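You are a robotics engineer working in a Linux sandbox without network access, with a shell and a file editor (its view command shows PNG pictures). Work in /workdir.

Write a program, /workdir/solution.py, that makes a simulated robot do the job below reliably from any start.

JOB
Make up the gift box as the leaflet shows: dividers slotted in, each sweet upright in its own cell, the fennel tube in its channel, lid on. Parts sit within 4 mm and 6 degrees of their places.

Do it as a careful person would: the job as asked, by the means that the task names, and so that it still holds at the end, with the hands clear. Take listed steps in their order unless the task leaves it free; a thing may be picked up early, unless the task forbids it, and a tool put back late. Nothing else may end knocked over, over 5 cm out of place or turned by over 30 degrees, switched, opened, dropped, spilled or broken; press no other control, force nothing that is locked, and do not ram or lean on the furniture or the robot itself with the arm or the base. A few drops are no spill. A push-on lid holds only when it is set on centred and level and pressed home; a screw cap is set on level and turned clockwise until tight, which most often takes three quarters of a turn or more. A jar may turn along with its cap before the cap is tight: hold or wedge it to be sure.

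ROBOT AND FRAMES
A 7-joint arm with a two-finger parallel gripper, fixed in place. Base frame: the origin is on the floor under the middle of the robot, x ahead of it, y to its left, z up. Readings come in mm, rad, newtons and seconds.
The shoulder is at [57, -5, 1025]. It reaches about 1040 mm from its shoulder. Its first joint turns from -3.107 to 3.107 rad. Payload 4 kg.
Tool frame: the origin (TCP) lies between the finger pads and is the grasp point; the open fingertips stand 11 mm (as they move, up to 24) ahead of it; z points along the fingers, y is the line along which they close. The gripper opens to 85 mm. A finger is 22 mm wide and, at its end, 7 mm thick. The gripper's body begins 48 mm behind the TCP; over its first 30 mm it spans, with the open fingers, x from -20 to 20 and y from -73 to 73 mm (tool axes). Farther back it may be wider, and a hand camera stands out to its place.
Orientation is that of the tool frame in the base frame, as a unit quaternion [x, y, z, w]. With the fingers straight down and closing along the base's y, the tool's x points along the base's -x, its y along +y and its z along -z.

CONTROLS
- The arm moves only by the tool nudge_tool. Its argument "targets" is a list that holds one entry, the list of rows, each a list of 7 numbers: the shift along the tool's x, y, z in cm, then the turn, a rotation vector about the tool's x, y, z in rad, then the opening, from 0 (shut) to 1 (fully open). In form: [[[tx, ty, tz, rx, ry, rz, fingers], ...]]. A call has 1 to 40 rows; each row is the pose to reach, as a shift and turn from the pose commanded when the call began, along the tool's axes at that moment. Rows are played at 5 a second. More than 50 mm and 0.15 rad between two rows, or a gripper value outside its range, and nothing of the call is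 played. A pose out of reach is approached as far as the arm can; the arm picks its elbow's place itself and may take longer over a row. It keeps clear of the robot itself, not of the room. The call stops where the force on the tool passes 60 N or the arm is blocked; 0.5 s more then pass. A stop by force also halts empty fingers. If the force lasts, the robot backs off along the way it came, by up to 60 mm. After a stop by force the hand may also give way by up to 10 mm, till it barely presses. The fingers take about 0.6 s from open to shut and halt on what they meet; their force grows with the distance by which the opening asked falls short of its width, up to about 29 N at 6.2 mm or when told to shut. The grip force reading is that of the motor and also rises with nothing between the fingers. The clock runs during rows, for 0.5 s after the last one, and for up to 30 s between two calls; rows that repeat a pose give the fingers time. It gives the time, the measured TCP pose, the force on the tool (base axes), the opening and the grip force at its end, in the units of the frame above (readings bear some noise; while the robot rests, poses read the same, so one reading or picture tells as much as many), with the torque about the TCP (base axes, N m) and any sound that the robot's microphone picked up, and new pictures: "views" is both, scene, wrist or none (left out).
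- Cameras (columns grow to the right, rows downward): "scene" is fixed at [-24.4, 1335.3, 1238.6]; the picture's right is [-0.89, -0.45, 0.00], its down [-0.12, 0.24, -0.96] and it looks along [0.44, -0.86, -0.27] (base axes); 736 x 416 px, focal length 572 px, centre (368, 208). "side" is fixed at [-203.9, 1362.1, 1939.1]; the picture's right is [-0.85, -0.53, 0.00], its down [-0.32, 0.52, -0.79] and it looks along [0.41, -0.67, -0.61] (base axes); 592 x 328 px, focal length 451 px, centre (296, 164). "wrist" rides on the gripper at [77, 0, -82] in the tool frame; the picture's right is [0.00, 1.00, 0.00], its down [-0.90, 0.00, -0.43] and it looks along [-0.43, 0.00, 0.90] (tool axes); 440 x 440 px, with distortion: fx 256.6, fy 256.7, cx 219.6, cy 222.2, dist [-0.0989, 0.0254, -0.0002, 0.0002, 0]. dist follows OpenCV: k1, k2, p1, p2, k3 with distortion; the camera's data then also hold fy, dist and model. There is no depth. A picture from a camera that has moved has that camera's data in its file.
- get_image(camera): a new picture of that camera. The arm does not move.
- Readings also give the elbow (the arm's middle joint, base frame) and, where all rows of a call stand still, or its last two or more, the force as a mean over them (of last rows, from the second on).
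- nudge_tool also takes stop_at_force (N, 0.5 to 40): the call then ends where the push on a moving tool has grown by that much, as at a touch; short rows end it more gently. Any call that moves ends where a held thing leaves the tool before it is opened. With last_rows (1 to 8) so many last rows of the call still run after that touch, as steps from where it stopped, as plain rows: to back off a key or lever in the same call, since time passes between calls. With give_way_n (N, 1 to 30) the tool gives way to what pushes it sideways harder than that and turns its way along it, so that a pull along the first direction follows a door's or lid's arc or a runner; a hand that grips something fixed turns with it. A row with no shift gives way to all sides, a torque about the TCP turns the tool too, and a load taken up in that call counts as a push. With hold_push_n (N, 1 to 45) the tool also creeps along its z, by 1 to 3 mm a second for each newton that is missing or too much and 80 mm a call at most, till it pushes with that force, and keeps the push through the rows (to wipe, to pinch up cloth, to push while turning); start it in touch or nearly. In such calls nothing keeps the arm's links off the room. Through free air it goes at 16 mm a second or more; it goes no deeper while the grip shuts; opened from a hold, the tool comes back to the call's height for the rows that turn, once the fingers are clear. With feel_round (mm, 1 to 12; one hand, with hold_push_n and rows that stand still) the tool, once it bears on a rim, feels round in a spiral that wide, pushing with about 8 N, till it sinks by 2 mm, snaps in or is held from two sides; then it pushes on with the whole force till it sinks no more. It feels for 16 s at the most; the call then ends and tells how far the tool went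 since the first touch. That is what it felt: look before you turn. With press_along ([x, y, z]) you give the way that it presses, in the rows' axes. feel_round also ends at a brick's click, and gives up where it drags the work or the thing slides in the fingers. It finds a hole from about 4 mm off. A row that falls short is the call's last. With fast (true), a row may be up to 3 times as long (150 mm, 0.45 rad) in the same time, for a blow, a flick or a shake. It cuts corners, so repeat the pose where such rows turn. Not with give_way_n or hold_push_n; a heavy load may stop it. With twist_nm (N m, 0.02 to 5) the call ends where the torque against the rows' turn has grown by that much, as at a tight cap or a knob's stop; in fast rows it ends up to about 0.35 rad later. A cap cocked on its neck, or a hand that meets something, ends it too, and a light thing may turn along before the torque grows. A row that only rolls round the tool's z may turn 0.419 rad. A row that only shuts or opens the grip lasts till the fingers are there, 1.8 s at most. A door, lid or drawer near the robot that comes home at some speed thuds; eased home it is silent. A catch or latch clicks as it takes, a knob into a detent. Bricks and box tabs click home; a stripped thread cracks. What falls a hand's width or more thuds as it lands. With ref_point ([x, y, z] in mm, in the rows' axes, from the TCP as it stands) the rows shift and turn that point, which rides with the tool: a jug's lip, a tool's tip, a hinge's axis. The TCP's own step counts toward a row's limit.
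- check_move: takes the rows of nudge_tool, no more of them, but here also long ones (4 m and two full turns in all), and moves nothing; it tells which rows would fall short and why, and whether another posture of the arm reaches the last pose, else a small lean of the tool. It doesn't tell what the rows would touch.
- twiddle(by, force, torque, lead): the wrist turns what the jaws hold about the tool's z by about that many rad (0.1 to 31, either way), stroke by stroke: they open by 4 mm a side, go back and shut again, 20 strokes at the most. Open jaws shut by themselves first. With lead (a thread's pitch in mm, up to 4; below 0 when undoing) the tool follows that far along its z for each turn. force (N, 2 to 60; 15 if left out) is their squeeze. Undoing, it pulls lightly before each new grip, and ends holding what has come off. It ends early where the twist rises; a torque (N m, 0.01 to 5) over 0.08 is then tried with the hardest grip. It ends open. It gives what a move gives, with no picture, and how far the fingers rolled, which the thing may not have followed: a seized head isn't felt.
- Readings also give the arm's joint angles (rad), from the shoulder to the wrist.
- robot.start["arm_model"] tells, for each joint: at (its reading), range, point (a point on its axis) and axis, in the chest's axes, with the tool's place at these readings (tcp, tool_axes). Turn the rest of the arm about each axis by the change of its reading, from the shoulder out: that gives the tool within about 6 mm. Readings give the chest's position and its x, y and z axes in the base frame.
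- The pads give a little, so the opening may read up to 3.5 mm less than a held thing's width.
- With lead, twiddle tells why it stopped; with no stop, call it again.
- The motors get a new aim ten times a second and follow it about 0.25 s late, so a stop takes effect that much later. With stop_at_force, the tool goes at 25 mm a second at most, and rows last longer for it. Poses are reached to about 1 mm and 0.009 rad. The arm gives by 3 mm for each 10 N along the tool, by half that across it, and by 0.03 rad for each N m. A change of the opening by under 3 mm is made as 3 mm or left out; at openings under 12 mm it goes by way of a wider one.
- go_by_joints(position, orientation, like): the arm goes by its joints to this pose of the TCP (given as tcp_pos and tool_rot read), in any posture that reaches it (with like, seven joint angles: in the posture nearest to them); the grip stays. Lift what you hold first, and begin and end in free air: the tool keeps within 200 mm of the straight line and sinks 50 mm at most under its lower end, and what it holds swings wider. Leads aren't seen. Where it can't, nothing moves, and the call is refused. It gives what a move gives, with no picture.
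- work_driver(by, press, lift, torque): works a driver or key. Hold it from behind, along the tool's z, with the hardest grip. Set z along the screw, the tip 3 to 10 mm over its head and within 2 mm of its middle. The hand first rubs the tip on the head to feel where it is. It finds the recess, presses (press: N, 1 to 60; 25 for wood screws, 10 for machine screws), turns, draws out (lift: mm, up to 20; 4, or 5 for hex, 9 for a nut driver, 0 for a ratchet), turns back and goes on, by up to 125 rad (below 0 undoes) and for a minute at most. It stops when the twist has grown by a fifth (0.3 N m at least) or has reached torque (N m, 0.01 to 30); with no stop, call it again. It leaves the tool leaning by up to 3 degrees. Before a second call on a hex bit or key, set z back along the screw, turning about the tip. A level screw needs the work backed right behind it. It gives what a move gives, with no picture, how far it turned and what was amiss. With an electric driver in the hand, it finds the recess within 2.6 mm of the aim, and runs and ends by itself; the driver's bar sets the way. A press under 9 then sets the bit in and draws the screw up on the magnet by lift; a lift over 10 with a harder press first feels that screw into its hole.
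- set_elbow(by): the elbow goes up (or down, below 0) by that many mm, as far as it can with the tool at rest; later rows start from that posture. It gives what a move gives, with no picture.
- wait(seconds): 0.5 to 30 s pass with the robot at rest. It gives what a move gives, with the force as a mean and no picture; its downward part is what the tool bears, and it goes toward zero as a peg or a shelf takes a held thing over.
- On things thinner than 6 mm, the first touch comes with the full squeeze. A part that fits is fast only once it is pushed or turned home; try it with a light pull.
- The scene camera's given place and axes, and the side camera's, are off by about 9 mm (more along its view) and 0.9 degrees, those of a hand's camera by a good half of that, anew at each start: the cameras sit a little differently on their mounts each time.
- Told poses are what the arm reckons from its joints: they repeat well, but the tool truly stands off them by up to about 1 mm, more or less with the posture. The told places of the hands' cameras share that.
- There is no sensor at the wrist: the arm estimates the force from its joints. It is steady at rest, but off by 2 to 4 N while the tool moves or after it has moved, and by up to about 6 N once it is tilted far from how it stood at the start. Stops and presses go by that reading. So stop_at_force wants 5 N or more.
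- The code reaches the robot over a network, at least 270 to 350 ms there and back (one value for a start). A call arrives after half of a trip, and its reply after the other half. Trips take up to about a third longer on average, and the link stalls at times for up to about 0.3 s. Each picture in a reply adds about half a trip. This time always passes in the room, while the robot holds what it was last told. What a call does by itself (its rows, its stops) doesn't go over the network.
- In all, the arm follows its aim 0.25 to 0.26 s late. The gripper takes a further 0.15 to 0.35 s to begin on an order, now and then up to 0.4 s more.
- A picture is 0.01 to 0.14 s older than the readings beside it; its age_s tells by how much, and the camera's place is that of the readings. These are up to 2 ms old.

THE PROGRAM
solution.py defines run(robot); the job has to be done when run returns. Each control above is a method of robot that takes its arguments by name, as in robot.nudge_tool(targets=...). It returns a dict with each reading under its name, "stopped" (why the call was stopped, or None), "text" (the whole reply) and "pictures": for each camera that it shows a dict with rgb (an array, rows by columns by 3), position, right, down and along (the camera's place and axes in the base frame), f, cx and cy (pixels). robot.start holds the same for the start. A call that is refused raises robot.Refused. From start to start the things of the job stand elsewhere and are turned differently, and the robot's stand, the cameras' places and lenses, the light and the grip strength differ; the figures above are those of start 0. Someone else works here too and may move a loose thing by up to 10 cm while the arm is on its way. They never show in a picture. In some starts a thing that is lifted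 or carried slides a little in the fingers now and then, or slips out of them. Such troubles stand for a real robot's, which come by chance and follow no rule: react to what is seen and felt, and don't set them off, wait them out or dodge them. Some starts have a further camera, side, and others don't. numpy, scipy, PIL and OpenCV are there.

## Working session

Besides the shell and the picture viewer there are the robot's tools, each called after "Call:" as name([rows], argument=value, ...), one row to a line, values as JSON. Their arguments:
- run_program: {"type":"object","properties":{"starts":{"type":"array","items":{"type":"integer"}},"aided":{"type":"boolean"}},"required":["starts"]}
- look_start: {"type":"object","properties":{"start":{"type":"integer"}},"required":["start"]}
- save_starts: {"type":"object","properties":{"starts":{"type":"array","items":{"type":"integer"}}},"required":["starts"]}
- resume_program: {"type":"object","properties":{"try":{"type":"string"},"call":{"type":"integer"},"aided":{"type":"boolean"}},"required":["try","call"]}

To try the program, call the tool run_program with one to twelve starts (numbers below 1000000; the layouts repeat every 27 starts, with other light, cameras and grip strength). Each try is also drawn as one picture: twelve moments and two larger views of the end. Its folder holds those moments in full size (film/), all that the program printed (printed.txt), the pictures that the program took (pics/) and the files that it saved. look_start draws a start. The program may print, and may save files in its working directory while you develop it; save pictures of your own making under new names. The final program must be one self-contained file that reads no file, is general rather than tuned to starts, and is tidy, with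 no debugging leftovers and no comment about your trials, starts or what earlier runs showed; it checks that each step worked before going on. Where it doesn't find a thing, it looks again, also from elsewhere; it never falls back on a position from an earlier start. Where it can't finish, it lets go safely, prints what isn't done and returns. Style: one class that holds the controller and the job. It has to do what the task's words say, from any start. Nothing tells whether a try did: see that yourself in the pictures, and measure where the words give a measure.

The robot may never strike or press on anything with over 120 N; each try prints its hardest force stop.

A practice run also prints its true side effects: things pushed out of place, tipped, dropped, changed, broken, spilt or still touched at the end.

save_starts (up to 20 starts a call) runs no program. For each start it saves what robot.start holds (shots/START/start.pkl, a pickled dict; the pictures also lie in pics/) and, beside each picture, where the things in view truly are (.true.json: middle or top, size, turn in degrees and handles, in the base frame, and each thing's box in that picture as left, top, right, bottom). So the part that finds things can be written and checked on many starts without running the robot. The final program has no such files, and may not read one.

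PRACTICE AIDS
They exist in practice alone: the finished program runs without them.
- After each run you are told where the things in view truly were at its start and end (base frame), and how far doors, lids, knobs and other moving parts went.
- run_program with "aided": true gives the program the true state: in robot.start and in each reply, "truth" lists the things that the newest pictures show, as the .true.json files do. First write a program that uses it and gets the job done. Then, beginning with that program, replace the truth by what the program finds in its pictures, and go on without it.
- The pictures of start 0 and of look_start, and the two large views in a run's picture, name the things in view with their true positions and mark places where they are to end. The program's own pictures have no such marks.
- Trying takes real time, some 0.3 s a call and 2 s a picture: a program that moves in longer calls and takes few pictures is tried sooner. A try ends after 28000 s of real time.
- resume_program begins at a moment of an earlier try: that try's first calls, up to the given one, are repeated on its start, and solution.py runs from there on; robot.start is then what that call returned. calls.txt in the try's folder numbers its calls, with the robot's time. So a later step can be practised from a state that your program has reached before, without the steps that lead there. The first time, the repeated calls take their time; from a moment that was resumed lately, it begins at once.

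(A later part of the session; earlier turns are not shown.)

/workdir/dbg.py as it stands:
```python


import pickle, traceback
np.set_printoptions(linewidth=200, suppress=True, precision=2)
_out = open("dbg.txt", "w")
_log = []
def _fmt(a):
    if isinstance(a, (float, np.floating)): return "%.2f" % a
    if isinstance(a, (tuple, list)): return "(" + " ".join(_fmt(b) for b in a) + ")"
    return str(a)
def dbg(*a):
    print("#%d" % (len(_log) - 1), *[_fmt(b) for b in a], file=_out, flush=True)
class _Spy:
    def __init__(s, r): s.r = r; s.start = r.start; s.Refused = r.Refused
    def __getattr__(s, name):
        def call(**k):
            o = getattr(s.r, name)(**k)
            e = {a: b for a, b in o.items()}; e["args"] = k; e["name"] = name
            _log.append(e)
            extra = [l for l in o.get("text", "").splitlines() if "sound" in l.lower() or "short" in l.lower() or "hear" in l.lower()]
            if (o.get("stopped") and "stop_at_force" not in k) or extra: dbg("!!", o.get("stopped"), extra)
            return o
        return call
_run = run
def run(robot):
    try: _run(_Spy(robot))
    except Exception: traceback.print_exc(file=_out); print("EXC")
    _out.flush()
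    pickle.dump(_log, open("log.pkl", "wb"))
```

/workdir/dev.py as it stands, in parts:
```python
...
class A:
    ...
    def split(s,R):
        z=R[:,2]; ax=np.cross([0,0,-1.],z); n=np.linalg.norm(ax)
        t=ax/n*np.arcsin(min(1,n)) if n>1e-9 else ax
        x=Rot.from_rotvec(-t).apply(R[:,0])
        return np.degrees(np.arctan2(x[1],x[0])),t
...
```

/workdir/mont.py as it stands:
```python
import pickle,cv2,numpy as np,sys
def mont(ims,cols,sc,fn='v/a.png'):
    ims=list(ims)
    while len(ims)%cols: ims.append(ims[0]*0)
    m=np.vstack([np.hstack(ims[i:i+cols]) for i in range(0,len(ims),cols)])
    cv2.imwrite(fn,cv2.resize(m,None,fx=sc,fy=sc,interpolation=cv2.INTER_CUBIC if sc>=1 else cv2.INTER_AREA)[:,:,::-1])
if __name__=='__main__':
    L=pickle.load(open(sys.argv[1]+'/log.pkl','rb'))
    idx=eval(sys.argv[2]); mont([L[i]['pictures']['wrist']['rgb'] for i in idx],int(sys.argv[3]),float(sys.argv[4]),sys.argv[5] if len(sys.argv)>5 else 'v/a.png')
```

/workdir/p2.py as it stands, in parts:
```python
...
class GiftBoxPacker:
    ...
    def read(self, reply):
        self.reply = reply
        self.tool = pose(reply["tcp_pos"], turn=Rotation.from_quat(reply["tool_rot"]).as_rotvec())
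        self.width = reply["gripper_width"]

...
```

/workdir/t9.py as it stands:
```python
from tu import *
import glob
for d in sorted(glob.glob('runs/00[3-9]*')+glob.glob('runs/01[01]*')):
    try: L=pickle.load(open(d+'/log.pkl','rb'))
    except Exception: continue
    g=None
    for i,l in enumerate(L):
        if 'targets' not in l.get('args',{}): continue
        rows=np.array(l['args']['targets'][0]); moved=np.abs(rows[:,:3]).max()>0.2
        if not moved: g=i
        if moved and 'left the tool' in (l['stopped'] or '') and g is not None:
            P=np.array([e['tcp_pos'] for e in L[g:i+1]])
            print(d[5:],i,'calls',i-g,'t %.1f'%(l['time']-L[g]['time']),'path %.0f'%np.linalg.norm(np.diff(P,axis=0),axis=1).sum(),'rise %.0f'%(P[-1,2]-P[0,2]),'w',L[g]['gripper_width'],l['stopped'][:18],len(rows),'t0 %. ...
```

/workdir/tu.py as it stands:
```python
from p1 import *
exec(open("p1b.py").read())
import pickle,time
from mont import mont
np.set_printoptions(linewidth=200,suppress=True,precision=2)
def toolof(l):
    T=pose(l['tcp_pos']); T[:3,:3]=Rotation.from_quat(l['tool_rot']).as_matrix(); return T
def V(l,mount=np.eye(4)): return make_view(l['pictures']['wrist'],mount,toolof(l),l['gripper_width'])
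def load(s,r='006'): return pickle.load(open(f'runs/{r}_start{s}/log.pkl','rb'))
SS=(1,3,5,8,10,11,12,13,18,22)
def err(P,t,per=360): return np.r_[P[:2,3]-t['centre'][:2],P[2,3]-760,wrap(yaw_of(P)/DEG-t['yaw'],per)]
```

```bash
cd /workdir && sed -i "s/glob.glob('runs\/00\[3-9\]\*')+glob.glob('runs\/01\[01\]\*')/glob.glob('runs\/'+sys.argv[1]+'*')/; s/^import glob/import glob,sys/" t9.py && python3 t9.py 022; awk -F'[# ]' '$2>=326' runs/022_start14/dbg.txt | grep -vE "box \(|grip|lower|there|^ " | cut -c1-100 | awk '!s[$0]++' | grep -vE "sweet\? .*\(\[ ?-?[01]\.[0-9]* +-?[01]\." | head -30; python3 mont.py runs/022_start14 "[301,-13,-1]" 3 0.9 2>&1 | tail -1
```

```text
022_start14 112 calls 2 t 3.5 path 151 rise 39 w 35.6 stopped in row 5:  13 t0 292
022_start14 208 calls 2 t 4.2 path 228 rise 38 w 35.6 stopped in row 9:  16 t0 535
022_start14 284 calls 1 t 1.8 path 39 rise 39 w 35.6 stopped in row 5:  5 t0 718
022_start14 299 calls 2 t 5.6 path 343 rise 44 w 35.6 stopped in row 13: 16 t0 758
022_start17 272 calls 2 t 3.9 path 152 rise 38 w 35.6 stopped in row 6:  21 t0 678
022_start17 300 calls 3 t 9.0 path 595 rise 92 w 35.6 stopped in row 7:  7 t0 760
#329   righting (0.00 63.00 27.94)
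#334 RESCUE barfi 2 11 [ 502.09 -124.16  783.35]
#337   fallen? 0.71 [ 500.5  -123.99  775.03] 24.99
#340   fallen 0.72 [ 502.87 -121.66  776.53] 14.11
#340   sweet? barfi (69 -57) None
#341 find barfi 1.00 [ 501.37 -123.16] 0.00
#342 sweet barfi [ 501.77 -121.96  764.  ] 0 -6.35 12.00 0.99 0.97
#347   box None
#349   held ([-0.68  0.58] 0.95) 35.60 5.50
#354 find fennel tube 0.90 [ 651.05 -183.94] 93.00
#355 tube [ 651.82 -183.3   771.75] 91.85 [-0.  0.  0.]
#360   held [-0.4   0.94 -0.  ] 15.50 17.60
#365   tube? [-0.4  -0.25  0.  ] 101.80
#366 find peda 0.00 [ 555.05 -123.94] 0.00
#370 find peda 0.00 [601.76 171.54] 0.00
#374 find peda 0.00 [672.46  82.25] 0.00
#378 find peda 0.00 [572.06 262.04] 0.00
RuntimeError: no peda was found
KeyError: 'wrist'
```

```bash
cd /workdir && grep -E "sweet\? peda" runs/022_start14/dbg.txt | cut -c1-100 | uniq; python3 mont.py runs/022_start14 "[301,333,364]" 3 0.9 2>&1 | tail -1; cat > t10.py <<'EOF'
import re,glob,numpy as np,sys
for d in sorted(glob.glob('runs/%s*'%sys.argv[1])):
    txt=open(d+'/dbg.txt').read(); first={}
    for k,cx,cy,e in re.findall(r'sweet\? (\w+) \((\S+) (\S+)\) \(\[(.*?)\]',txt): first.setdefault((k,int(cx),int(cy)),np.array(e.split(),float))
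    yaw=float(re.findall(r'box \(\[.*?\] (\S+)',txt)[-1])*np.pi/180; R=np.array([[np.cos(yaw),-np.sin(yaw)],[np.sin(yaw),np.cos(yaw)]])
    E=np.array(list(first.values()))@R.T
    print(d[5:],'mean(base)',E.mean(0).round(1),'sd',E.std(0).round(1),' '.join('%s%.1f'%(k[0][:2],np.linalg.norm(e)) for k,e in first.items()))
EOF
python3 t10.py 022; python3 t10.py 011
```

```text
#166   sweet? peda (-69 -57) ([ 0.96 -1.07] 0.00 0.88)
#188   sweet? peda (23 35) ([-0.77  1.85] 0.00 0.88)
#278   sweet? peda (69 -11) ([-0.3  -1.16] 0.00 0.91)
KeyError: 'wrist'
022_start14 mean(base) [-0.  -0.3] sd [1.  0.8] la0.6 pi0.9 ba1.7 pe1.4 la1.4 pe2.0 pi1.1 ba0.4 la0.4 pi2.6 pe1.2 ba0.9
022_start15 mean(base) [-0.3 -0.4] sd [1. 2.] pe1.7 pi3.0 ba0.9 ba0.4 pe3.4 la2.4 la0.4 ba0.9 pi1.7 pi1.3 la0.4 pe5.3
022_start16 mean(base) [ 0.6 -2.4] sd [1.4 1.7] pe3.4 pi3.0 la4.3 ba2.2 pi4.8 la4.1 ba2.2 pe4.3 la2.3 ba0.6 pe3.9 pi0.8
022_start17 mean(base) [ 0.3 -0.9] sd [1.4 1.6] la2.9 pi0.6 pe4.0 ba0.6 la3.2 pi3.6 pe1.6 ba1.1 la0.8 pi2.9 pe1.1 ba1.7
022_start7 mean(base) [ 0.3 -2.3] sd [1.1 1.5] la1.3 ba2.4 pi1.3 la4.5 pe4.1 pe4.9 ba2.2 pi4.8 pi0.8 la2.0 pe0.0 ba2.4
022_start9 mean(base) [-0.8 -1.1] sd [0.8 0.8] la1.8 pi1.8 ba0.9 pe2.3 la2.2 pe0.9 pi2.9 ba1.1 pi1.8 la1.7 pe0.6 ba2.0Traceback (most recent call last):
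  File "/workdir/t10.py", line 6, in <module>
    E=np.array(list(first.values()))@R.T
      ~~~~~~~~~~~~~~~~~~~~~~~~~~~~~~^~~~
ValueError: matmul: Input operand 1 has a mismatch in its core dimension 0, with gufunc signature (n?,k),(k,m?)->(n?,m?) (size 2 is different from 0)
```

View /workdir/v/a.png

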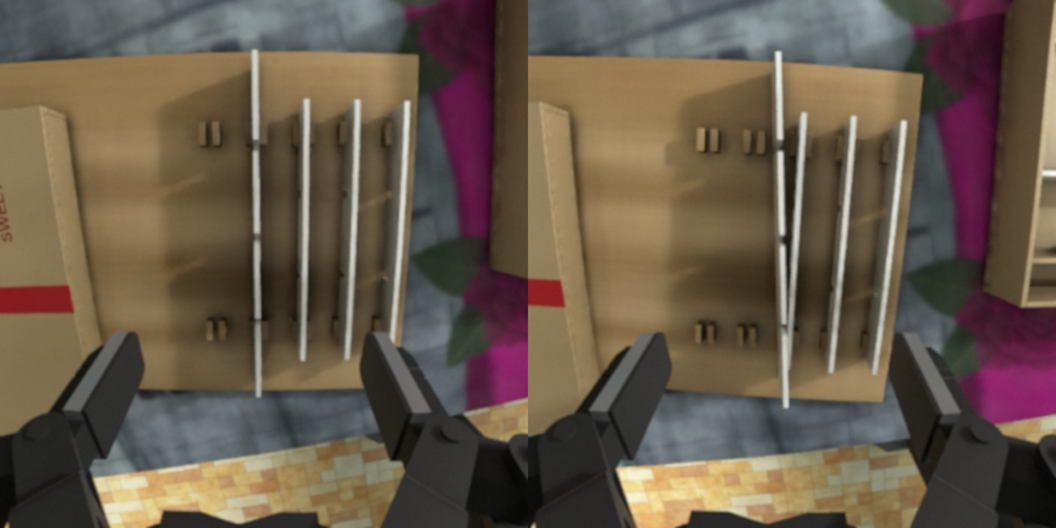

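```bash
cd /workdir && python3 - <<'EOF'
s=open('mont.py').read()
s=s.replace("idx=eval(sys.argv[2]); mont","idx=[max(j for j in range(len(L)) if j<=i%len(L) and 'wrist' in (L[j].get('pictures') or {})) for i in eval(sys.argv[2])]; print(idx); mont")
open('mont.py','w').write(s)
EOF
python3 mont.py runs/022_start14 "[302,333,364]" 3 0.9; grep -E "^#[0-9]+ sweet |there|held|sweet\? .*\[" runs/022_start16/dbg.txt | awk '/^#[0-9]+ sweet /{printf "\n%s %s hd %s p %s |",$1,$3,$(NF-3),$(NF-2); n=0; next} /there|held/{gsub(/.*\(\[/,""); gsub(/\].*/,""); printf " [%s]",$0; next} n==0{gsub(/.*sweet\? [a-z]+/,""); gsub(/\].*/,""); printf " -> %s]",$0; n=1}' | tail -n +2 | cut -c1-140
```

```text
[302, 325, 364]
#86 peda hd -22.06 p 12.00 | [-0.74 -0.3 ] [-0.04 -0.8 ] ->  (-69 -57) ([-1.41 -3.11]
#112 pink hd -51.35 p 12.00 | [0. 0.] [-0.82 -0.35] ->  (-23 -57) ([ 1.01 -2.87]
#140 laddu hd -18.08 p 12.00 | [-0.88  0.13] [-2.39  0.16] ->  (23 -57) ([ 3.43 -2.64]
#163 barfi hd -0.54 p 12.00 | [-1.2  -0.01] [-0.86 -0.74] ->  (69 -57) ([ 1.95 -0.92]
#176 pink hd -12.55 p 12.00 | [-0.39 -0.09] [-0.87 -1.15] ->  (-69 -11) ([ 0.11 -4.82]
#202 laddu hd -19.97 p 12.00 | [-0.38 -0.14] [-0.42 -0.37] ->  (-23 -11) ([-1.04 -3.94]
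#226 barfi hd -0.66 p 12.00 | [-0.4 -0.4] [-0.85 -0.75] ->  (23 -11) ([ 0.67 -2.05]
#239 peda hd -22.84 p 12.00 | [-0.37 -0.16] [-0.02 -0.4 ] ->  (69 -11) ([ 1.34 -4.1 ]
#262 laddu hd -25.38 p 12.00 | [-0.53  0.19] [-1.25 -0.72] ->  (-69 35) ([-1.33 -1.92]
#273 barfi hd -0.55 p 12.00 | [-0.8  -0.01] [-0.48 -1.17] ->  (-23 35) ([-0.37  0.43]
#284 peda hd -16.55 p 12.00 | [-0.65 -0.61] [-0.03 -0.4 ] ->  (23 35) ([ 1.36 -3.7 ]
#307 pink hd -4.00 p 12.00 | [-0.4  -0.03] [-0.08 -1.2 ] ->  (69 35) ([0.05 0.8 ] [#321   there [1.4  0.12 0.  ] [#327   held [-1.6  -1.12  
```

View /workdir/v/a.png

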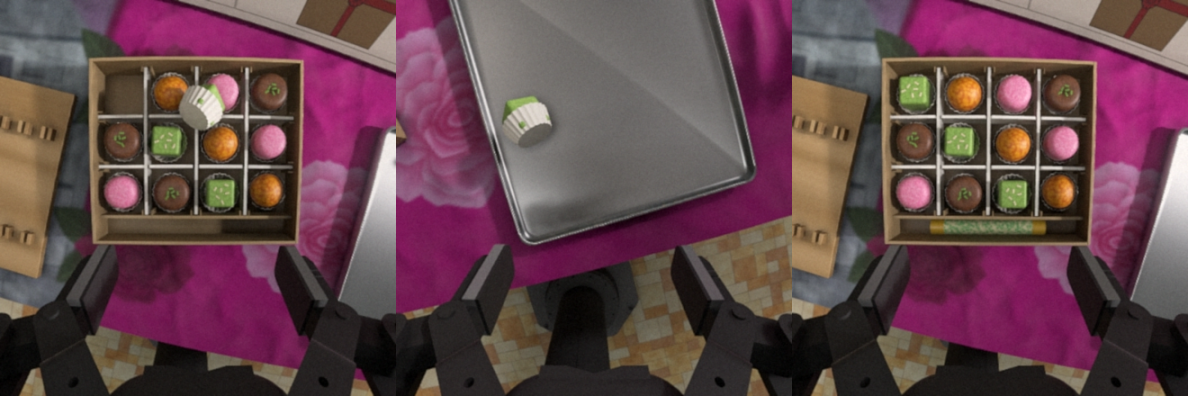

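```bash
cd /workdir && wc -l p1.py p1b.py p2.py && cat b.sh && cat p1.py
```

```text
  702 p1.py
   96 p1b.py
  855 p2.py
 1653 total
#!/bin/bash
cd /workdir
if [ "$1" = final ]; then cat p1.py p1b.py p2.py | grep -v '# DBG$' > solution.py; else cat p1.py p1b.py p2.py dbg.py > solution.py; fi
python3 -c "import ast;ast.parse(open('solution.py').read())"
"""Make up the gift box as the leaflet shows: dividers, sweets, fennel tube, lid.

Lengths are in mm and angles in rad. A pose is a 4 x 4 matrix in the base frame.
The box's frame has its origin in the middle of its underside, x along its long
side and y toward the channel.
"""
from functools import lru_cache
from itertools import product
from types import SimpleNamespace

import cv2
import numpy as np
from scipy.ndimage import gaussian_filter1d
from scipy.optimize import least_squares
from scipy.spatial.transform import Rotation

DEG = np.pi / 180

# The workplace and the parts.
BENCH = 760.0
BOARD = BENCH + 8
TRAY = BENCH + 4
BOX_HALF = np.array([95.0, 83.0])
BOX_HEIGHT = 35.0
CARD = 3.0
CHANNEL_WALL_Y = 59.5
CHANNEL_Y = 70.5
DIVIDER_HEIGHT = 20.0
FLOOR = 4.0
GRID_TOP = FLOOR + DIVIDER_HEIGHT
LONG, SHORT = 182.0, 136.0
SWEET_WIDTH, SWEET_HEIGHT = 35.0, 28.0
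SWEET_GRIPPED_AT = 12.5
SWEET_SEEN_AT = {"laddu": 14.5, "barfi": 17.0, "peda": 19.0, "pink": 19.0}
TUBE_LENGTH, TUBE_WIDTH, TUBE_CAP = 116.0, 15.5, 15.0
TUBE_OUTLINE = np.array(list(product((-1, 1), repeat=3))) * [TUBE_LENGTH, TUBE_WIDTH, TUBE_WIDTH] / 2
LID_HALF = np.array([99.5, 87.5])
LID_HEIGHT = 18.3
LID_ON = BOX_HEIGHT + 2.5
RIBBON_HALF = 8.0

# The leaflet: where the dividers go (length, x, y, yaw) and the rows of sweets, from the channel on.
DIVIDERS = ((LONG, 0, 12, 0), (LONG, 0, -34, 0),
            (SHORT, -46, -11, 90 * DEG), (SHORT, 0, -11, 90 * DEG), (SHORT, 46, -11, 90 * DEG))
CELL_X = (-69, -23, 23, 69)
ROWS = ((35, ("laddu", "barfi", "peda", "pink")),
        (-11, ("pink", "laddu", "barfi", "peda")),
        (-57, ("peda", "pink", "laddu", "barfi")))
CELLS = [(kind, (x, y)) for y, kinds in ROWS for x, kind in zip(CELL_X, kinds)]

# The arm and the hand.
SHOULDER = np.array([60.0, 0.0, 1025.0])
WRIST_TO_TCP = 310.0
STRETCH = (250.0, 716.0)
CAMERA_IN_TOOL = np.array([77.0, 0.0, -82.0])
FULL_OPENING = 85.0
TRAVEL_HEIGHT = BENCH + 110
CARRY_HEIGHT = BENCH + BOX_HEIGHT + 8
SURVEY_SPOTS = ((540, 170), (540, -110), (540, 470))
SEARCH_SHIFTS = ((0, 0, 0), (0, -110, 0), (0, 110, 0), (-100, 0, 0), (100, 0, 0))
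ROLLS = np.arange(-20, 21, 2) * DEG
FALLEN_PITCHES = np.array([-20, -10, 0, 12, 24]) * DEG
RIGHTING_PITCHES = np.array([12, 25, 35, 45, 55, 63]) * DEG
SWEET_SCORE = 0.68
TRIES = 4


# ---------------------------------------------------------------- geometry

def wrap(angle, period=2 * np.pi):
    return (angle + period / 2) % period - period / 2


def pose(xyz=(0, 0, 0), yaw=0.0, turn=None):
    """A pose from a place and either a yaw or a rotation vector."""
    result = np.eye(4)
    result[:3, :3] = Rotation.from_rotvec([0, 0, yaw] if turn is None else turn).as_matrix()
    result[:3, 3] = xyz
    return result


def inverse(frame):
    return np.linalg.inv(frame)


def apply(frame, points):
    return np.asarray(points, float) @ frame[:3, :3].T + frame[:3, 3]


def yaw_of(frame):
    return np.arctan2(frame[1, 0], frame[0, 0])


def tilt_of(frame):
    return np.arccos(np.clip(frame[2, 2], -1, 1))


def turn_of(frame):
    return Rotation.from_matrix(frame[:3, :3]).as_rotvec()


def shifted(frame, dx=0.0, dy=0.0, dz=0.0):
    return pose((dx, dy, dz)) @ frame


def apart(a, b):
    return np.linalg.norm(a[:3, 3] - b[:3, 3])


def aligned(frame, like, period=np.pi):
    """The frame, turned about its z by whole periods to point most like another."""
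    return frame @ pose(yaw=period * np.round(wrap(yaw_of(like) - yaw_of(frame)) / period))


def corners(xs, ys, zs):
    return np.array([(x, y, z) for x in xs for y in ys for z in zs], float)


def tip_length(opening):
    """How far the fingertips stand ahead of the TCP; they swing on 57.5 mm links."""
    return np.sqrt(57.5 ** 2 - (opening / 2 - 5.5) ** 2) - 33.0


def bearing(point):
    """The direction from the shoulder to a point."""
    return np.arctan2(point[1] - SHOULDER[1], point[0] - SHOULDER[0])


def outward(yaw, point, period=np.pi):
    """Of the yaws that differ from this one by whole periods, the one that points most away from the robot."""
    return bearing(point) + wrap(yaw - bearing(point), period)


def hand_axes(heading, pitch, roll=0.0):
    """Fingers down and the camera toward the heading; a pitch above 0 turns the fingers that way too."""
    return pose(yaw=heading) @ pose(turn=(np.pi, 0, 0)) @ pose(turn=(0, pitch, 0)) @ pose(turn=(roll, 0, 0))


def hand_pose(tips, axes, opening):
    """The tool's pose with the middle of its fingertips at a point."""
    return pose(tips) @ axes @ pose((0, 0, -tip_length(opening)))


def heading_and_lean(tool):
    """Splits the tool's orientation into a heading and a lean, a level rotation vector."""
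    axis = np.cross([0, 0, -1], tool[:3, 2])
    lean = axis / np.sinc(np.arccos(np.clip(-tool[2, 2], -1, 1)) / np.pi)
    return yaw_of(pose(turn=-lean) @ tool), lean


def stretch(tool):
    return np.linalg.norm(apply(tool, (0, 0, -WRIST_TO_TCP)) - SHOULDER)


def in_reach(tool, rise=0.0):
    return STRETCH[0] <= stretch(tool) and stretch(shifted(tool, dz=rise)) <= STRETCH[1]


def twist(tool):
    """How far the camera is turned from facing away from the robot."""
    return abs(wrap(heading_and_lean(tool)[0] - bearing(tool[:3, 3])))


def eye_pose(point, height, heading, pitch, back=0.0):
    """A tool pose in reach with the camera that high over a point, and that far back from it."""
    eye = np.add(point, [0, 0, height]) - back * pose(yaw=heading)[:3, 0]
    for _ in range(60):
        tool = pose(eye) @ hand_axes(heading, pitch) @ pose(-CAMERA_IN_TOOL)
        if in_reach(tool):
            break
        way = np.sign(stretch(tool) - STRETCH[0])
        pitch = np.clip(pitch + way * DEG, 10 * DEG, 28 * DEG)
        eye = eye - 4 * way * pose(yaw=bearing(point))[:3, 0]
    return tool


# ---------------------------------------------------------------- pictures

def make_view(picture, mount, tool, opening):
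    """A wrist picture with its corrected camera pose and a mask of what the fingers leave free."""
    told = pose(picture["position"])
    axes = np.column_stack([picture["right"], picture["down"], picture["along"]])
    told[:3, :3] = Rotation.from_matrix(axes).as_matrix()
    rgb = np.asarray(picture["rgb"], np.float32)
    view = SimpleNamespace(
        rgb=rgb, told=told, camera=told @ mount, tool=tool,
        lens=np.array([[picture["f"], 0, picture["cx"]],
                       [0, picture.get("fy", picture["f"]), picture["cy"]], [0, 0, 1]]),
        dist=np.array(picture.get("dist", np.zeros(5)), float),
        free=np.zeros(rgb.shape[:2], np.uint8))
    view.free[2:int(0.9 * rgb.shape[0]), 2:-2] = 1
    tip = tip_length(opening)
    for side in (-1, 1):
        inner = side * (opening / 2 - 2)
        hide(view, apply(tool, corners((-13, 13), (inner, inner + side * 17), (tip + 2, tip - 45))))
        hide(view, apply(tool, corners((-20, 20), (inner - side * 8, side * 75), (tip - 47, -48))))
    return view


def project(view, points):
    local = apply(inverse(view.camera), points)
    depth = np.maximum(local[..., 2], 1.0)
    x, y = local[..., 0] / depth, local[..., 1] / depth
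    r2 = np.minimum(x * x + y * y, 2.5)
    k1, k2, p1, p2, k3 = view.dist
    radial = 1 + r2 * (k1 + r2 * (k2 + r2 * k3))
    u = x * radial + 2 * p1 * x * y + p2 * (r2 + 2 * x * x)
    v = y * radial + 2 * p2 * x * y + p1 * (r2 + 2 * y * y)
    return np.stack([u, v], -1) * np.diag(view.lens)[:2] + view.lens[:2, 2]


def hide(view, points):
    """Marks the outline of these points as covered."""
    outline = cv2.convexHull(np.clip(project(view, points), -3000, 3000).astype(np.int32))
    cv2.fillConvexPoly(view.free, outline, 0)


def sample(view, points):
    """The colours at a 2-D array of points, and whether each is in free sight."""
    where = np.clip(project(view, points), -3000, 3000).astype(np.float32)
    colours = cv2.remap(view.rgb, where, None, cv2.INTER_CUBIC)
    return np.maximum(colours, 0), cv2.remap(view.free, where, None, cv2.INTER_NEAREST) > 0


def grid(half_x, half_y, step):
    nx, ny = int(half_x / step), int(half_y / step)
    return np.meshgrid(np.arange(-nx, nx + 1) * step, np.arange(-ny, ny + 1) * step)


def plan(view, frame, half_x, half_y, step):
    """The picture as it falls on the x-y plane of a frame: colours, sight mask, x and y."""
    x, y = grid(half_x, half_y, step)
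    colours, seen = sample(view, apply(frame, np.stack([x, y, 0 * x], -1)))
    return colours, seen, x, y


def ramp(value, zero, one):
    return np.clip((value - zero) / (one - zero), 0, 1)


def likeness(colours, material, gain=1.0):
    """From 0 to 1: how much each colour looks like the material. A gain above 1 allows for shade."""
    colours = np.ascontiguousarray(colours, np.float32)
    hue, sat, val = np.moveaxis(cv2.cvtColor(colours + 1, cv2.COLOR_RGB2HSV), -1, 0)
    glare, val = ramp(val, 235, 250), gain * val

    def near(middle, half, soft):
        return ramp(np.abs(wrap(hue - middle, 360)), half + soft, half)

    if material == "card":
        return near(35, 15, 12) * ramp(sat, 0.14, 0.26)
    if material == "white":
        return ramp(sat, 0.30, 0.16) * ramp(val, 50, 110)
    if material == "ribbon":
        return near(0, 9, 9) * ramp(sat, 0.40, 0.58) * ramp(val, 25, 45)
    if material == "laddu":
        return near(29, 8, 5) * ramp(sat, 0.58, 0.68) * ramp(val, 60, 90)
    if material == "barfi":
        return near(88, 24, 14) * ramp(sat, 0.20, 0.32) * ramp(val, 25, 50)
    if material == "peda":
        return near(17, 9, 5) * ramp(sat, 0.20, 0.31) * ramp(sat, 0.80, 0.70) * ramp(val, 20, 35)
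    if material == "sprinkle":
        return near(78, 30, 8) * ramp(sat, 0.10, 0.20)
    if material == "pink":
        tinted = ramp(sat, 0.08 - 0.06 * glare, 0.16 - 0.1 * glare) * ramp(sat, 0.66, 0.54)
        return near(332 - 10 * glare, 16 + 10 * glare, 10) * tinted * ramp(val, 70, 110)
    if material == "cap":
        return near(46, 7, 4) * ramp(sat, 0.42, 0.55) * ramp(val, 50, 90)
    return near(85, 35, 15) * ramp(sat, 0.08, 0.16) * ramp(val, 60, 100)  # fennel


def mean_over(mask):
    return mask.astype(np.float32) / max(1, mask.sum())


def sweep(layers, template, reach, step, yaws):
    """Slides a template over plan layers at each yaw. Gives, per cell, the best score and its yaw."""
    x, y = grid(reach, reach, step)
    best = np.full(layers[0].shape, -np.inf, np.float32)
    best_yaw = np.zeros(layers[0].shape)
    for yaw in yaws:
        u, v = np.cos(yaw) * x + np.sin(yaw) * y, np.cos(yaw) * y - np.sin(yaw) * x
        score = sum(cv2.filter2D(layer.astype(np.float32), -1, kernel, borderType=cv2.BORDER_CONSTANT)
                    for layer, kernel in zip(layers, template(u, v)))
        best_yaw[score > best] = yaw
        best = np.maximum(best, score)
    return best, best_yaw


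def peak(score, yaws, x, y, centre, z):
    """The best cell of a sweep: its score and pose."""
    at = np.unravel_index(np.argmax(score), score.shape)
    return float(score[at]), pose((centre[0] + x[at], centre[1] + y[at], z), yaws[at])


# ---------------------------------------------------------------- edges

def find_edges(view, frame, edges, span, material=None, chunk=10.0):
    """Looks for a model's straight edges within span of where the frame puts them.

    An edge is (axis, place, z, start, end, side): the line where that axis equals place.
    With a material, it is where the material ends toward side; without, any step in colour.
    Gives one row per piece found: its ray in the camera's axes, axis, place and z.
    """
    step = max(0.2, span / 16)
    offsets = np.arange(-span - 1.6, span + 1.61, step)
    inside = np.abs(offsets) <= span
    hits = []
    for axis, place, z, start, end, side in edges:
        pieces = max(1, int((end - start) / chunk))
        along = start + (np.arange(pieces * 6) + 0.5) * (end - start) / (pieces * 6)
        points = np.full((len(along), len(offsets), 3), float(z))
        points[..., axis] = place + offsets
        points[..., 1 - axis] = along[:, None]
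        colours, seen = sample(view, apply(frame, points))
        profiles = colours.reshape(pieces, 6, -1, 3).mean(1)
        seen = seen.reshape(pieces, -1).all(1)
        if material:
            slope = -side * gaussian_filter1d(likeness(profiles, material), 0.7 / step, 1, order=1) / step
            least = 0.12
        else:
            slope = np.linalg.norm(gaussian_filter1d(profiles, 0.3 / step, 1, order=1), axis=2) / step
            least = 7.0
        for piece in np.flatnonzero(seen):
            i = np.argmax(np.where(inside, slope[piece], -np.inf))
            before, top, after = slope[piece, i - 1:i + 2]
            if top < least or top < before or top < after:
                continue
            point = points[piece * 6:piece * 6 + 6, i].mean(0)
            point[axis] += step * 0.5 * (before - after) / min(before - 2 * top + after, -1e-9)
            ray = apply(inverse(view.camera) @ frame, point)
            hits.append([*ray / np.linalg.norm(ray), axis, place, z])
    return np.array(hits).reshape(-1, 6)


def edge_errors(camera, frame, hits):
    """How far each piece of edge lies from its line in the model."""
    local = inverse(frame) @ camera
    rays = hits[:, :3] @ local[:3, :3].T
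    points = local[:3, 3] + rays * ((hits[:, 5] - local[2, 3]) / rays[:, 2])[:, None]
    return np.where(hits[:, 3] == 0, points[:, 0], points[:, 1]) - hits[:, 4]


def fit_edges(view, frame, hits, tolerance, slack):
    """Moves a frame onto its edges. Slack is the likely error in x, y, z and about these axes."""
    slack = np.asarray(slack, float)

    def moved(change):
        return frame @ pose(change[:3] * slack[:3], turn=change[3:] * slack[3:])

    def errors(change):
        misfit = edge_errors(view.camera, moved(change), hits) / tolerance
        return np.r_[np.sign(misfit) * np.sqrt(np.log1p(misfit ** 2)), 1.5 * change]

    return moved(least_squares(errors, np.zeros(6)).x)


# ---------------------------------------------------------------- the box

def rim_edges(half, z, margin):
    return [(axis, side * half[axis], z, margin - half[1 - axis], half[1 - axis] - margin, side)
            for axis in (0, 1) for side in (-1, 1)]


def over_box(box, x, y):
    local = apply(inverse(box), np.stack([x, y, 0 * x], -1))
    return np.all(np.abs(local[..., :2]) < BOX_HALF, -1)


def box_outline(view, box):
    """The edges that part the box from the cloth: its rim, or the foot of a wall that faces the camera."""
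    eye = apply(inverse(box), view.camera[:3, 3])
    return [(axis, place, 0.0 if side * (eye[axis] - place) > 0 else z, start, end, side)
            for axis, place, z, start, end, side in rim_edges(BOX_HALF, BOX_HEIGHT, 5)]
< truncated lines 384-418 >
...d") * 2 - 1)

    def template(u, v):
        out = np.maximum(np.abs(u) - BOX_HALF[0], np.abs(v) - BOX_HALF[1])
        inside = 0.8 * mean_over((out < -5) & (out > -35)) + 0.2 * mean_over((out < 0) & (out > -6))
        outside = 0.8 * mean_over((out > 6) & (out < 13)) + 0.2 * mean_over((out > 0) & (out < 6))
        return inside / 2, -outside / 2, -mean_over(out < -5) * 6

    ribbon = cv2.erode(likeness(rim, "ribbon"), np.ones((2, 2)))
    layers = (card * seen, beyond * (seen & foot_seen), ribbon * seen)
    score, yaws = sweep(layers, template, reach, step, np.arange(0, 180, 3) * DEG)
    return peak(np.where(np.hypot(x, y) <= radius, score, -1), yaws, x, y, centre, BENCH)


def channel_side(view, box):
    """Above 0 where the channel's wall shows on the frame's +y side, below 0 on the other."""
    strengths = []
    for side in (1, -1):
        colours, seen, _, y = plan(view, box @ pose((0, side * CHANNEL_WALL_Y, GRID_TOP)), 80, 4, 0.5)
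        shade = np.log(cv2.blur(colours.sum(2), (12, 1)) + 10)
        steps = np.abs(shade[3:] - shade[:-3]).max(0)[seen.all(0)]
        strengths.append(np.percentile(steps, 25) if len(steps) > 80 else np.nan)
    return strengths[0] - strengths[1]


def calibrate(sightings, mount, box):
    """The camera's true place on the hand, from edges of the same box seen from several sides.

    A sighting is a view and a fit. Gives the mount, the box's pose and the worst view's misfit.
    """
    def solved(change):
        return (mount @ pose(change[:3], turn=change[3:6] / 200),
                pose((*box[:2, 3] + change[6:8], BENCH), yaw_of(box) + change[8] / 200))

    def misfits(change):
        new_mount, new_box = solved(change)
        return [edge_errors(view.told @ new_mount, aligned(new_box, fit.pose), fit.hits) for view, fit in sightings]

    change = least_squares(lambda c: np.concatenate(misfits(c) + [0.05 * c[:6]]), np.zeros(9),
                           loss="soft_l1", f_scale=0.3).x
    return *solved(change), max(np.median(np.abs(errors)) for errors in misfits(change))


# ---------------------------------------------------------------- the dividers

def search_divider(view, centre, radius, length, box):
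    """A divider that stands on the card-coloured board: score and the pose of its top edge."""
    step, reach = 2.0, 120
    top = BOARD + DIVIDER_HEIGHT
    colours, seen, x, y = plan(view, pose((*centre[:2], top)), radius + reach, radius + reach, step)
    blue = np.log(colours[..., 2] + 12)
    lines = ramp(blue - cv2.morphologyEx(blue, cv2.MORPH_OPEN, np.ones((7, 7))), 0.1, 0.5)
    lines = cv2.dilate(lines * likeness(colours, "white"), np.ones((2, 2))) * seen
    board = likeness(colours, "card") * seen

    def template(u, v):
        u, v = np.abs(u) - length / 2, np.abs(v)
        past = (u > 5) & (u < 20) & (v < 3)
        beside = (u < 0) & (v > 9) & (v < 16)
        return mean_over((u < 0) & (v < 1.5)) - 0.6 * mean_over(past) - 0.5 * mean_over(beside), 0.5 * mean_over(beside)

    score, yaws = sweep([lines, np.minimum(board * 1.5, 1) - 1], template, reach, step, np.arange(0, 180, 2) * DEG)
    wanted = (np.hypot(x, y) <= radius) & ~over_box(box, centre[0] + x, centre[1] + y)
    return peak(np.where(wanted, score, -1), yaws, x, y, centre, top)


def half_crossing(values, places, start, way, level):
    """Where the values first fall below level, going from start in the given way."""
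    i = start
    while 0 <= i + way < len(values) and values[i + way] >= level:
        i += way
    if not 0 <= i + way < len(values):
        return None
    return places[i] + (places[i + way] - places[i]) * (values[i] - level) / max(values[i] - values[i + way], 1e-6)


def shows_divider(view, top, length):
    """Whether a thin white edge runs along the frame's x axis."""
    colours, seen, _, y = plan(view, top, length / 2 - 6, 14, 1.0)
    white = likeness(colours, "white", 1.5)
    across = np.abs(y[:, 0])
    on, beside = white[across <= 1].max(0), white[across >= 10].mean(0)
    return np.mean(on > 0.5) > 0.85 and beside.mean() < 0.5


def trace_divider(view, frame, length, span=8.0, start=None):
    """Follows a divider's white top edge, which should run along the frame's x axis.

    Gives the frame moved onto it, its two ends along x (None where hidden) and the share of
    its length that showed; or None if it isn't there.
    """
    start = -length / 2 if start is None else start
    step = 0.25
    for reach in (span, 2.5):
        colours, seen, x, y = plan(view, frame, length / 2 + 16, reach + 5, step)
        blue = cv2.blur(colours[..., 2], (17, 1))
        band = cv2.blur(blue, (1, 9))
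        ridge = band - np.maximum(np.roll(band, 13, 0), np.roll(band, -13, 0))
        ridge[np.abs(y) > reach] = 0
        found, tried = [], 0
        for column in np.flatnonzero((x[0] > start + 4) & (x[0] < length / 2 - 4))[::12]:
            row = np.argmax(ridge[:, column])
            if not seen[max(row - 14, 0):row + 15, column].all():
                continue
            tried += 1
            profile = blue[:, column]
            if ridge[row, column] < max(8, 0.1 * profile[row]):
                continue
            sides = [half_crossing(profile, y[:, 0], row, way, (profile[row] + profile[row + 14 * way]) / 2)
                     for way in (-1, 1)]
            if None not in sides and 1.8 < sides[1] - sides[0] < 6:
                found.append((x[0, column], np.mean(sides)))
        if len(found) < 5:
            return None
        along, across = np.array(found).T
        first, second = np.triu_indices(len(along), 2)
        slope = np.median((across[second] - across[first]) / (along[second] - along[first]))
        line = least_squares(lambda c: c[0] + c[1] * along - across, [np.median(across - slope * along), slope],
                             loss="cauchy", f_scale=0.25)
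        frame = frame @ pose((0, line.x[0], 0), np.arctan(line.x[1]))
    share = np.sum(np.abs(line.fun) < 0.7) / tried
    colours, seen, x, _ = plan(view, frame, length / 2 + 16, 0.8, step)
    blue, seen, x = colours[..., 2].mean(0), seen.all(0), x[0]
    white = likeness(colours, "white").mean(0)
    ends = []
    for way in (-1, 1):
        zone = np.abs(x - way * length / 2) < 13
        drop = -way * gaussian_filter1d(blue, 2.5, order=1) * np.roll(gaussian_filter1d(white, 3), way * 9)
        at = np.argmax(np.where(zone, drop, 0))
        good = drop[at] > 1.0 and seen[at - 8:at + 9].all() and way * length / 2 >= start
        ends.append(half_crossing(blue, x, at - way * 7, way, (blue[at - 7] + blue[at + 7]) / 2) if good else None)
    return SimpleNamespace(pose=frame, ends=ends, share=share)


# ---------------------------------------------------------------- the sweets and the tube

def search_sweets(view, kind, centre, radius):
    """The upright sweets of one kind round a point, as (score, pose of the underside), the best first."""
    step, half = 1.5, radius + 30
    colours, seen, x, y = plan(view, pose((*centre[:2], TRAY + SWEET_SEEN_AT[kind])), half, half, step)
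    like, sprinkled = likeness(colours, kind), 1.0
    if kind == "peda":
        top = plan(view, pose((*centre[:2], TRAY + SWEET_HEIGHT)), half, half, step)[0]
        sprinkled = ramp(cv2.blur(likeness(top, "sprinkle"), (9, 9)), 0.02, 0.1)
        sprinkles = cv2.dilate(likeness(colours, "sprinkle"), np.ones((3, 3)))
        like = np.maximum(like, sprinkles * (cv2.blur(like, (17, 17)) > 0.3))

    def template(u, v):
        r = np.hypot(u, v)
        return [mean_over(r < 13) - (2.2 if kind == "barfi" else 1.2) * mean_over((r > 19) & (r < 25))]

    score = sweep([like * seen], template, 26, step, [0.0])[0] * sprinkled
    score[np.hypot(x, y) > radius] = -1
    found = []
    while score.max() > 0.35 and len(found) < 12:
        at = np.unravel_index(np.argmax(score), score.shape)
        found.append((float(score[at]), pose((centre[0] + x[at], centre[1] + y[at], TRAY))))
        score[np.hypot(x - x[at], y - y[at]) < 28] = -1
    return found


def refine_sweet(view, kind, place, shaded=False):
    """A sweet's pose from the outline of its colour; the yaw is that of a barfi's sides. None if it isn't there."""
    step = 0.4
    top_only = kind == "barfi" and not shaded
    colours, seen, x, y = plan(view, pose(place + [0, 0, SWEET_SEEN_AT[kind] + 6 * top_only]), 30, 30, step)
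    colours = cv2.GaussianBlur(colours, (0, 0), 1.5)
    like = likeness(colours, kind, 2.5 if shaded else 1.5) * seen
    core = (like > 0.5) & (np.hypot(x, y) < 13)
    if core.sum() * step ** 2 < 100:
        return None
    if top_only:
        brightness = colours.sum(2)
        like *= ramp(brightness / np.median(brightness[core]), 0.45, 0.65)

    def template(u, v):
        r = np.hypot(u, v)
        return [(np.clip((15.8 - r) / 3, -1, 1) * (r > 10) * (r < 21)).astype(np.float32)]

    score, _ = sweep([like], template, 21, step, [0.0])
    at = np.unravel_index(np.argmax(np.where(np.hypot(x, y) < 9, score, -np.inf)), score.shape)
    offsets = (x - x[at]) + 1j * (y - y[at])
    r = np.abs(offsets)
    refine_sweet.body = like[(r > 9) & (r < 12.5)].mean() - like[(r > 19) & (r < 22)].mean()  # DBG
    if like[(r > 9) & (r < 12.5)].mean() - like[(r > 19) & (r < 22)].mean() < (0.5 if shaded else 0.7):
        return None
    yaw = np.angle(-np.sum((like * offsets ** 4)[r < 19])) / 4
    return pose(place + [x[at], y[at], 0], yaw)


def shows_cup(view, kind, cell):
    """Whether a broad patch of paper cup shows in a cell, as it does when the sweet isn't upright."""
    colours = plan(view, cell @ pose((0, 0, DIVIDER_HEIGHT + 2)), 18, 18, 0.5)[0]
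    white = likeness(colours, "white") * (1 - likeness(colours, kind)) * ramp(colours.min(2), 60, 100)
    broad = cv2.morphologyEx(white, cv2.MORPH_OPEN, cv2.getStructuringElement(cv2.MORPH_ELLIPSE, (11, 11)))
    return broad.sum() * 0.5 ** 2 > 60


def ground_at(view, place):
    """The height that a loose sweet stands at: that of the tray where bare steel is round it, else of the bench."""
    colours, seen, x, y = plan(view, pose(place), 28, 28, 2.0)
    saturation = 1 - colours.min(2) / (colours.max(2) + 1)
    return TRAY if np.mean(saturation[seen & (np.hypot(x, y) > 23)] < 0.22) > 0.35 else BENCH


def search_tube(view, centre, radius, z=TRAY + TUBE_WIDTH / 2):
    """The fennel tube round a point: score and the pose of its middle."""
    step, reach = 1.5, 75
    colours, seen, x, y = plan(view, pose((*centre[:2], z)), radius + reach, radius + reach, step)
    cap, fennel = likeness(colours, "cap") * seen, likeness(colours, "fennel") * seen
    inner = TUBE_LENGTH / 2 - TUBE_CAP

    def template(u, v):
        caps = (np.abs(u) > inner) & (np.abs(u) < TUBE_LENGTH / 2) & (np.abs(v) < 6)
        body = (np.abs(u) < inner) & (np.abs(v) < 6)
        beside = (np.abs(u) < TUBE_LENGTH / 2 + 8) & (np.abs(v) > 10) & (np.abs(v) < 16)
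        return ((mean_over(caps) - mean_over(body) - mean_over(beside)) / 2,
                (mean_over(body) - mean_over(beside)) / 2)

    score, yaws = sweep([cap, fennel], template, reach, step, np.arange(0, 180, 3) * DEG)
    return peak(np.where(np.hypot(x, y) <= radius, score, -1), yaws, x, y, centre, z)


def refine_tube(view, tube):
    """The tube's pose from its yellow caps: across from their middles, along from where they meet the fennel."""
    step, joint = 0.4, TUBE_LENGTH / 2 - TUBE_CAP
    for _ in range(2):
        marks = []
        for way in (-1, 1):
            frame = tube @ pose((way * joint, 0, TUBE_WIDTH / 2))
            colours, seen, x, _ = plan(view, frame, 16, 2.5, step)
            yellow = np.log((colours[..., 0].mean(0) + 6) / (colours[..., 2].mean(0) + 6))
            rise = way * gaussian_filter1d(yellow, 0.8 / step, order=1) / step
            at = np.argmax(np.where((np.abs(x[0]) < 12) & seen.all(0), rise, 0))
            frame = tube @ pose((way * (joint + TUBE_CAP / 2) + x[0, at], 0, 0))
            colours, seen, _, y = plan(view, frame, 10, 14, step)
            cap = likeness(cv2.GaussianBlur(colours, (0, 0), 1.5), "cap", 2.0) * seen
            cap = cap[:, cap.sum(0) > 0.7 * cap.sum(0).max()].mean(1) if cap.any() else cap[:, 0]
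            if rise[at] < 0.12 or cap.sum() * step < 7:
                return None
            marks.append(apply(frame, (0, np.average(y[:, 0], weights=cap), 0)))
        line = marks[1] - marks[0]
        tube = pose(np.mean(marks, 0), np.arctan2(line[1], line[0]))
    refine_tube.length = np.linalg.norm(line)  # DBG
    return tube if abs(np.linalg.norm(line) - TUBE_LENGTH + TUBE_CAP) < 8 else None


# ---------------------------------------------------------------- the lid

def search_lid(view, centre, radius, z=BOARD + LID_HEIGHT):
    """The lid by its crossed ribbons: score and the pose of the middle of its top."""
    step, reach = 2.5, 120
    colours, seen, x, y = plan(view, pose((*centre[:2], z)), radius + reach, radius + reach, step)

    def template(u, v):
        u, v = np.abs(u), np.abs(v)
        on_lid = (u < LID_HALF[0]) & (v < LID_HALF[1])
        arms = on_lid & (np.minimum(u, v) < RIBBON_HALF)
        flanks = on_lid & (np.minimum(u, v) > RIBBON_HALF + 3) & (np.minimum(u, v) < 25) & (np.hypot(u, v) > 25)
        past = ~on_lid & (np.minimum(u, v) < RIBBON_HALF) & (np.maximum(u, v) < 112)
        return mean_over(arms) - mean_over(flanks) - 0.2 * mean_over(past), 0.5 * mean_over(flanks)

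    layers = likeness(colours, "ribbon") * seen, likeness(colours, "card") * seen - 1
    score, yaws = sweep(layers, template, reach, step, np.arange(0, 180, 3) * DEG)
    return peak(np.where(np.hypot(x, y) <= radius, score, -1), yaws, x, y, centre, z)


def ribbon_edges():
    edges = []
    for axis in (0, 1):
        end = LID_HALF[1 - axis] - 3
        for side in (-1, 1):
            edges += [(axis, side * RIBBON_HALF, 0.0, -end, -26, side), (axis, side * RIBBON_HALF, 0.0, 26, end, side)]
    return edges


def refine_lid(view, lid, span=9.0, slack=(10, 10, 4, 0.06, 0.06, 0.1)):
    """The lid's pose, tilt included, from its ribbons and the edges of its top."""
    ends = [(axis, side * LID_HALF[axis], 0.0, -5, 5, side) for axis in (0, 1) for side in (-1, 1)]
    for reach in (span, 4.0):
        hits = np.vstack([find_edges(view, lid, ribbon_edges(), reach, "ribbon"),
                          find_edges(view, lid, ends, reach, "ribbon", chunk=2.5)])
        if len(hits) < 12:
            return None
        lid = fit_edges(view, lid, hits, reach / 4, slack)
    for reach, tolerance in ((2.5, 0.6), (1.3, 0.25)):
        hits = find_edges(view, lid, ribbon_edges() + rim_edges(LID_HALF, 0.0, 4), reach)
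        if len(hits) < 20:
            return None
        lid = fit_edges(view, lid, hits, tolerance, slack)
    hits = hits[np.abs(edge_errors(view.camera, lid, hits)) < 0.7]
    if min(np.sum(hits[:, 3] == 0), np.sum(hits[:, 3] == 1)) < 8:
        return None
    return SimpleNamespace(pose=lid, hits=hits)
```

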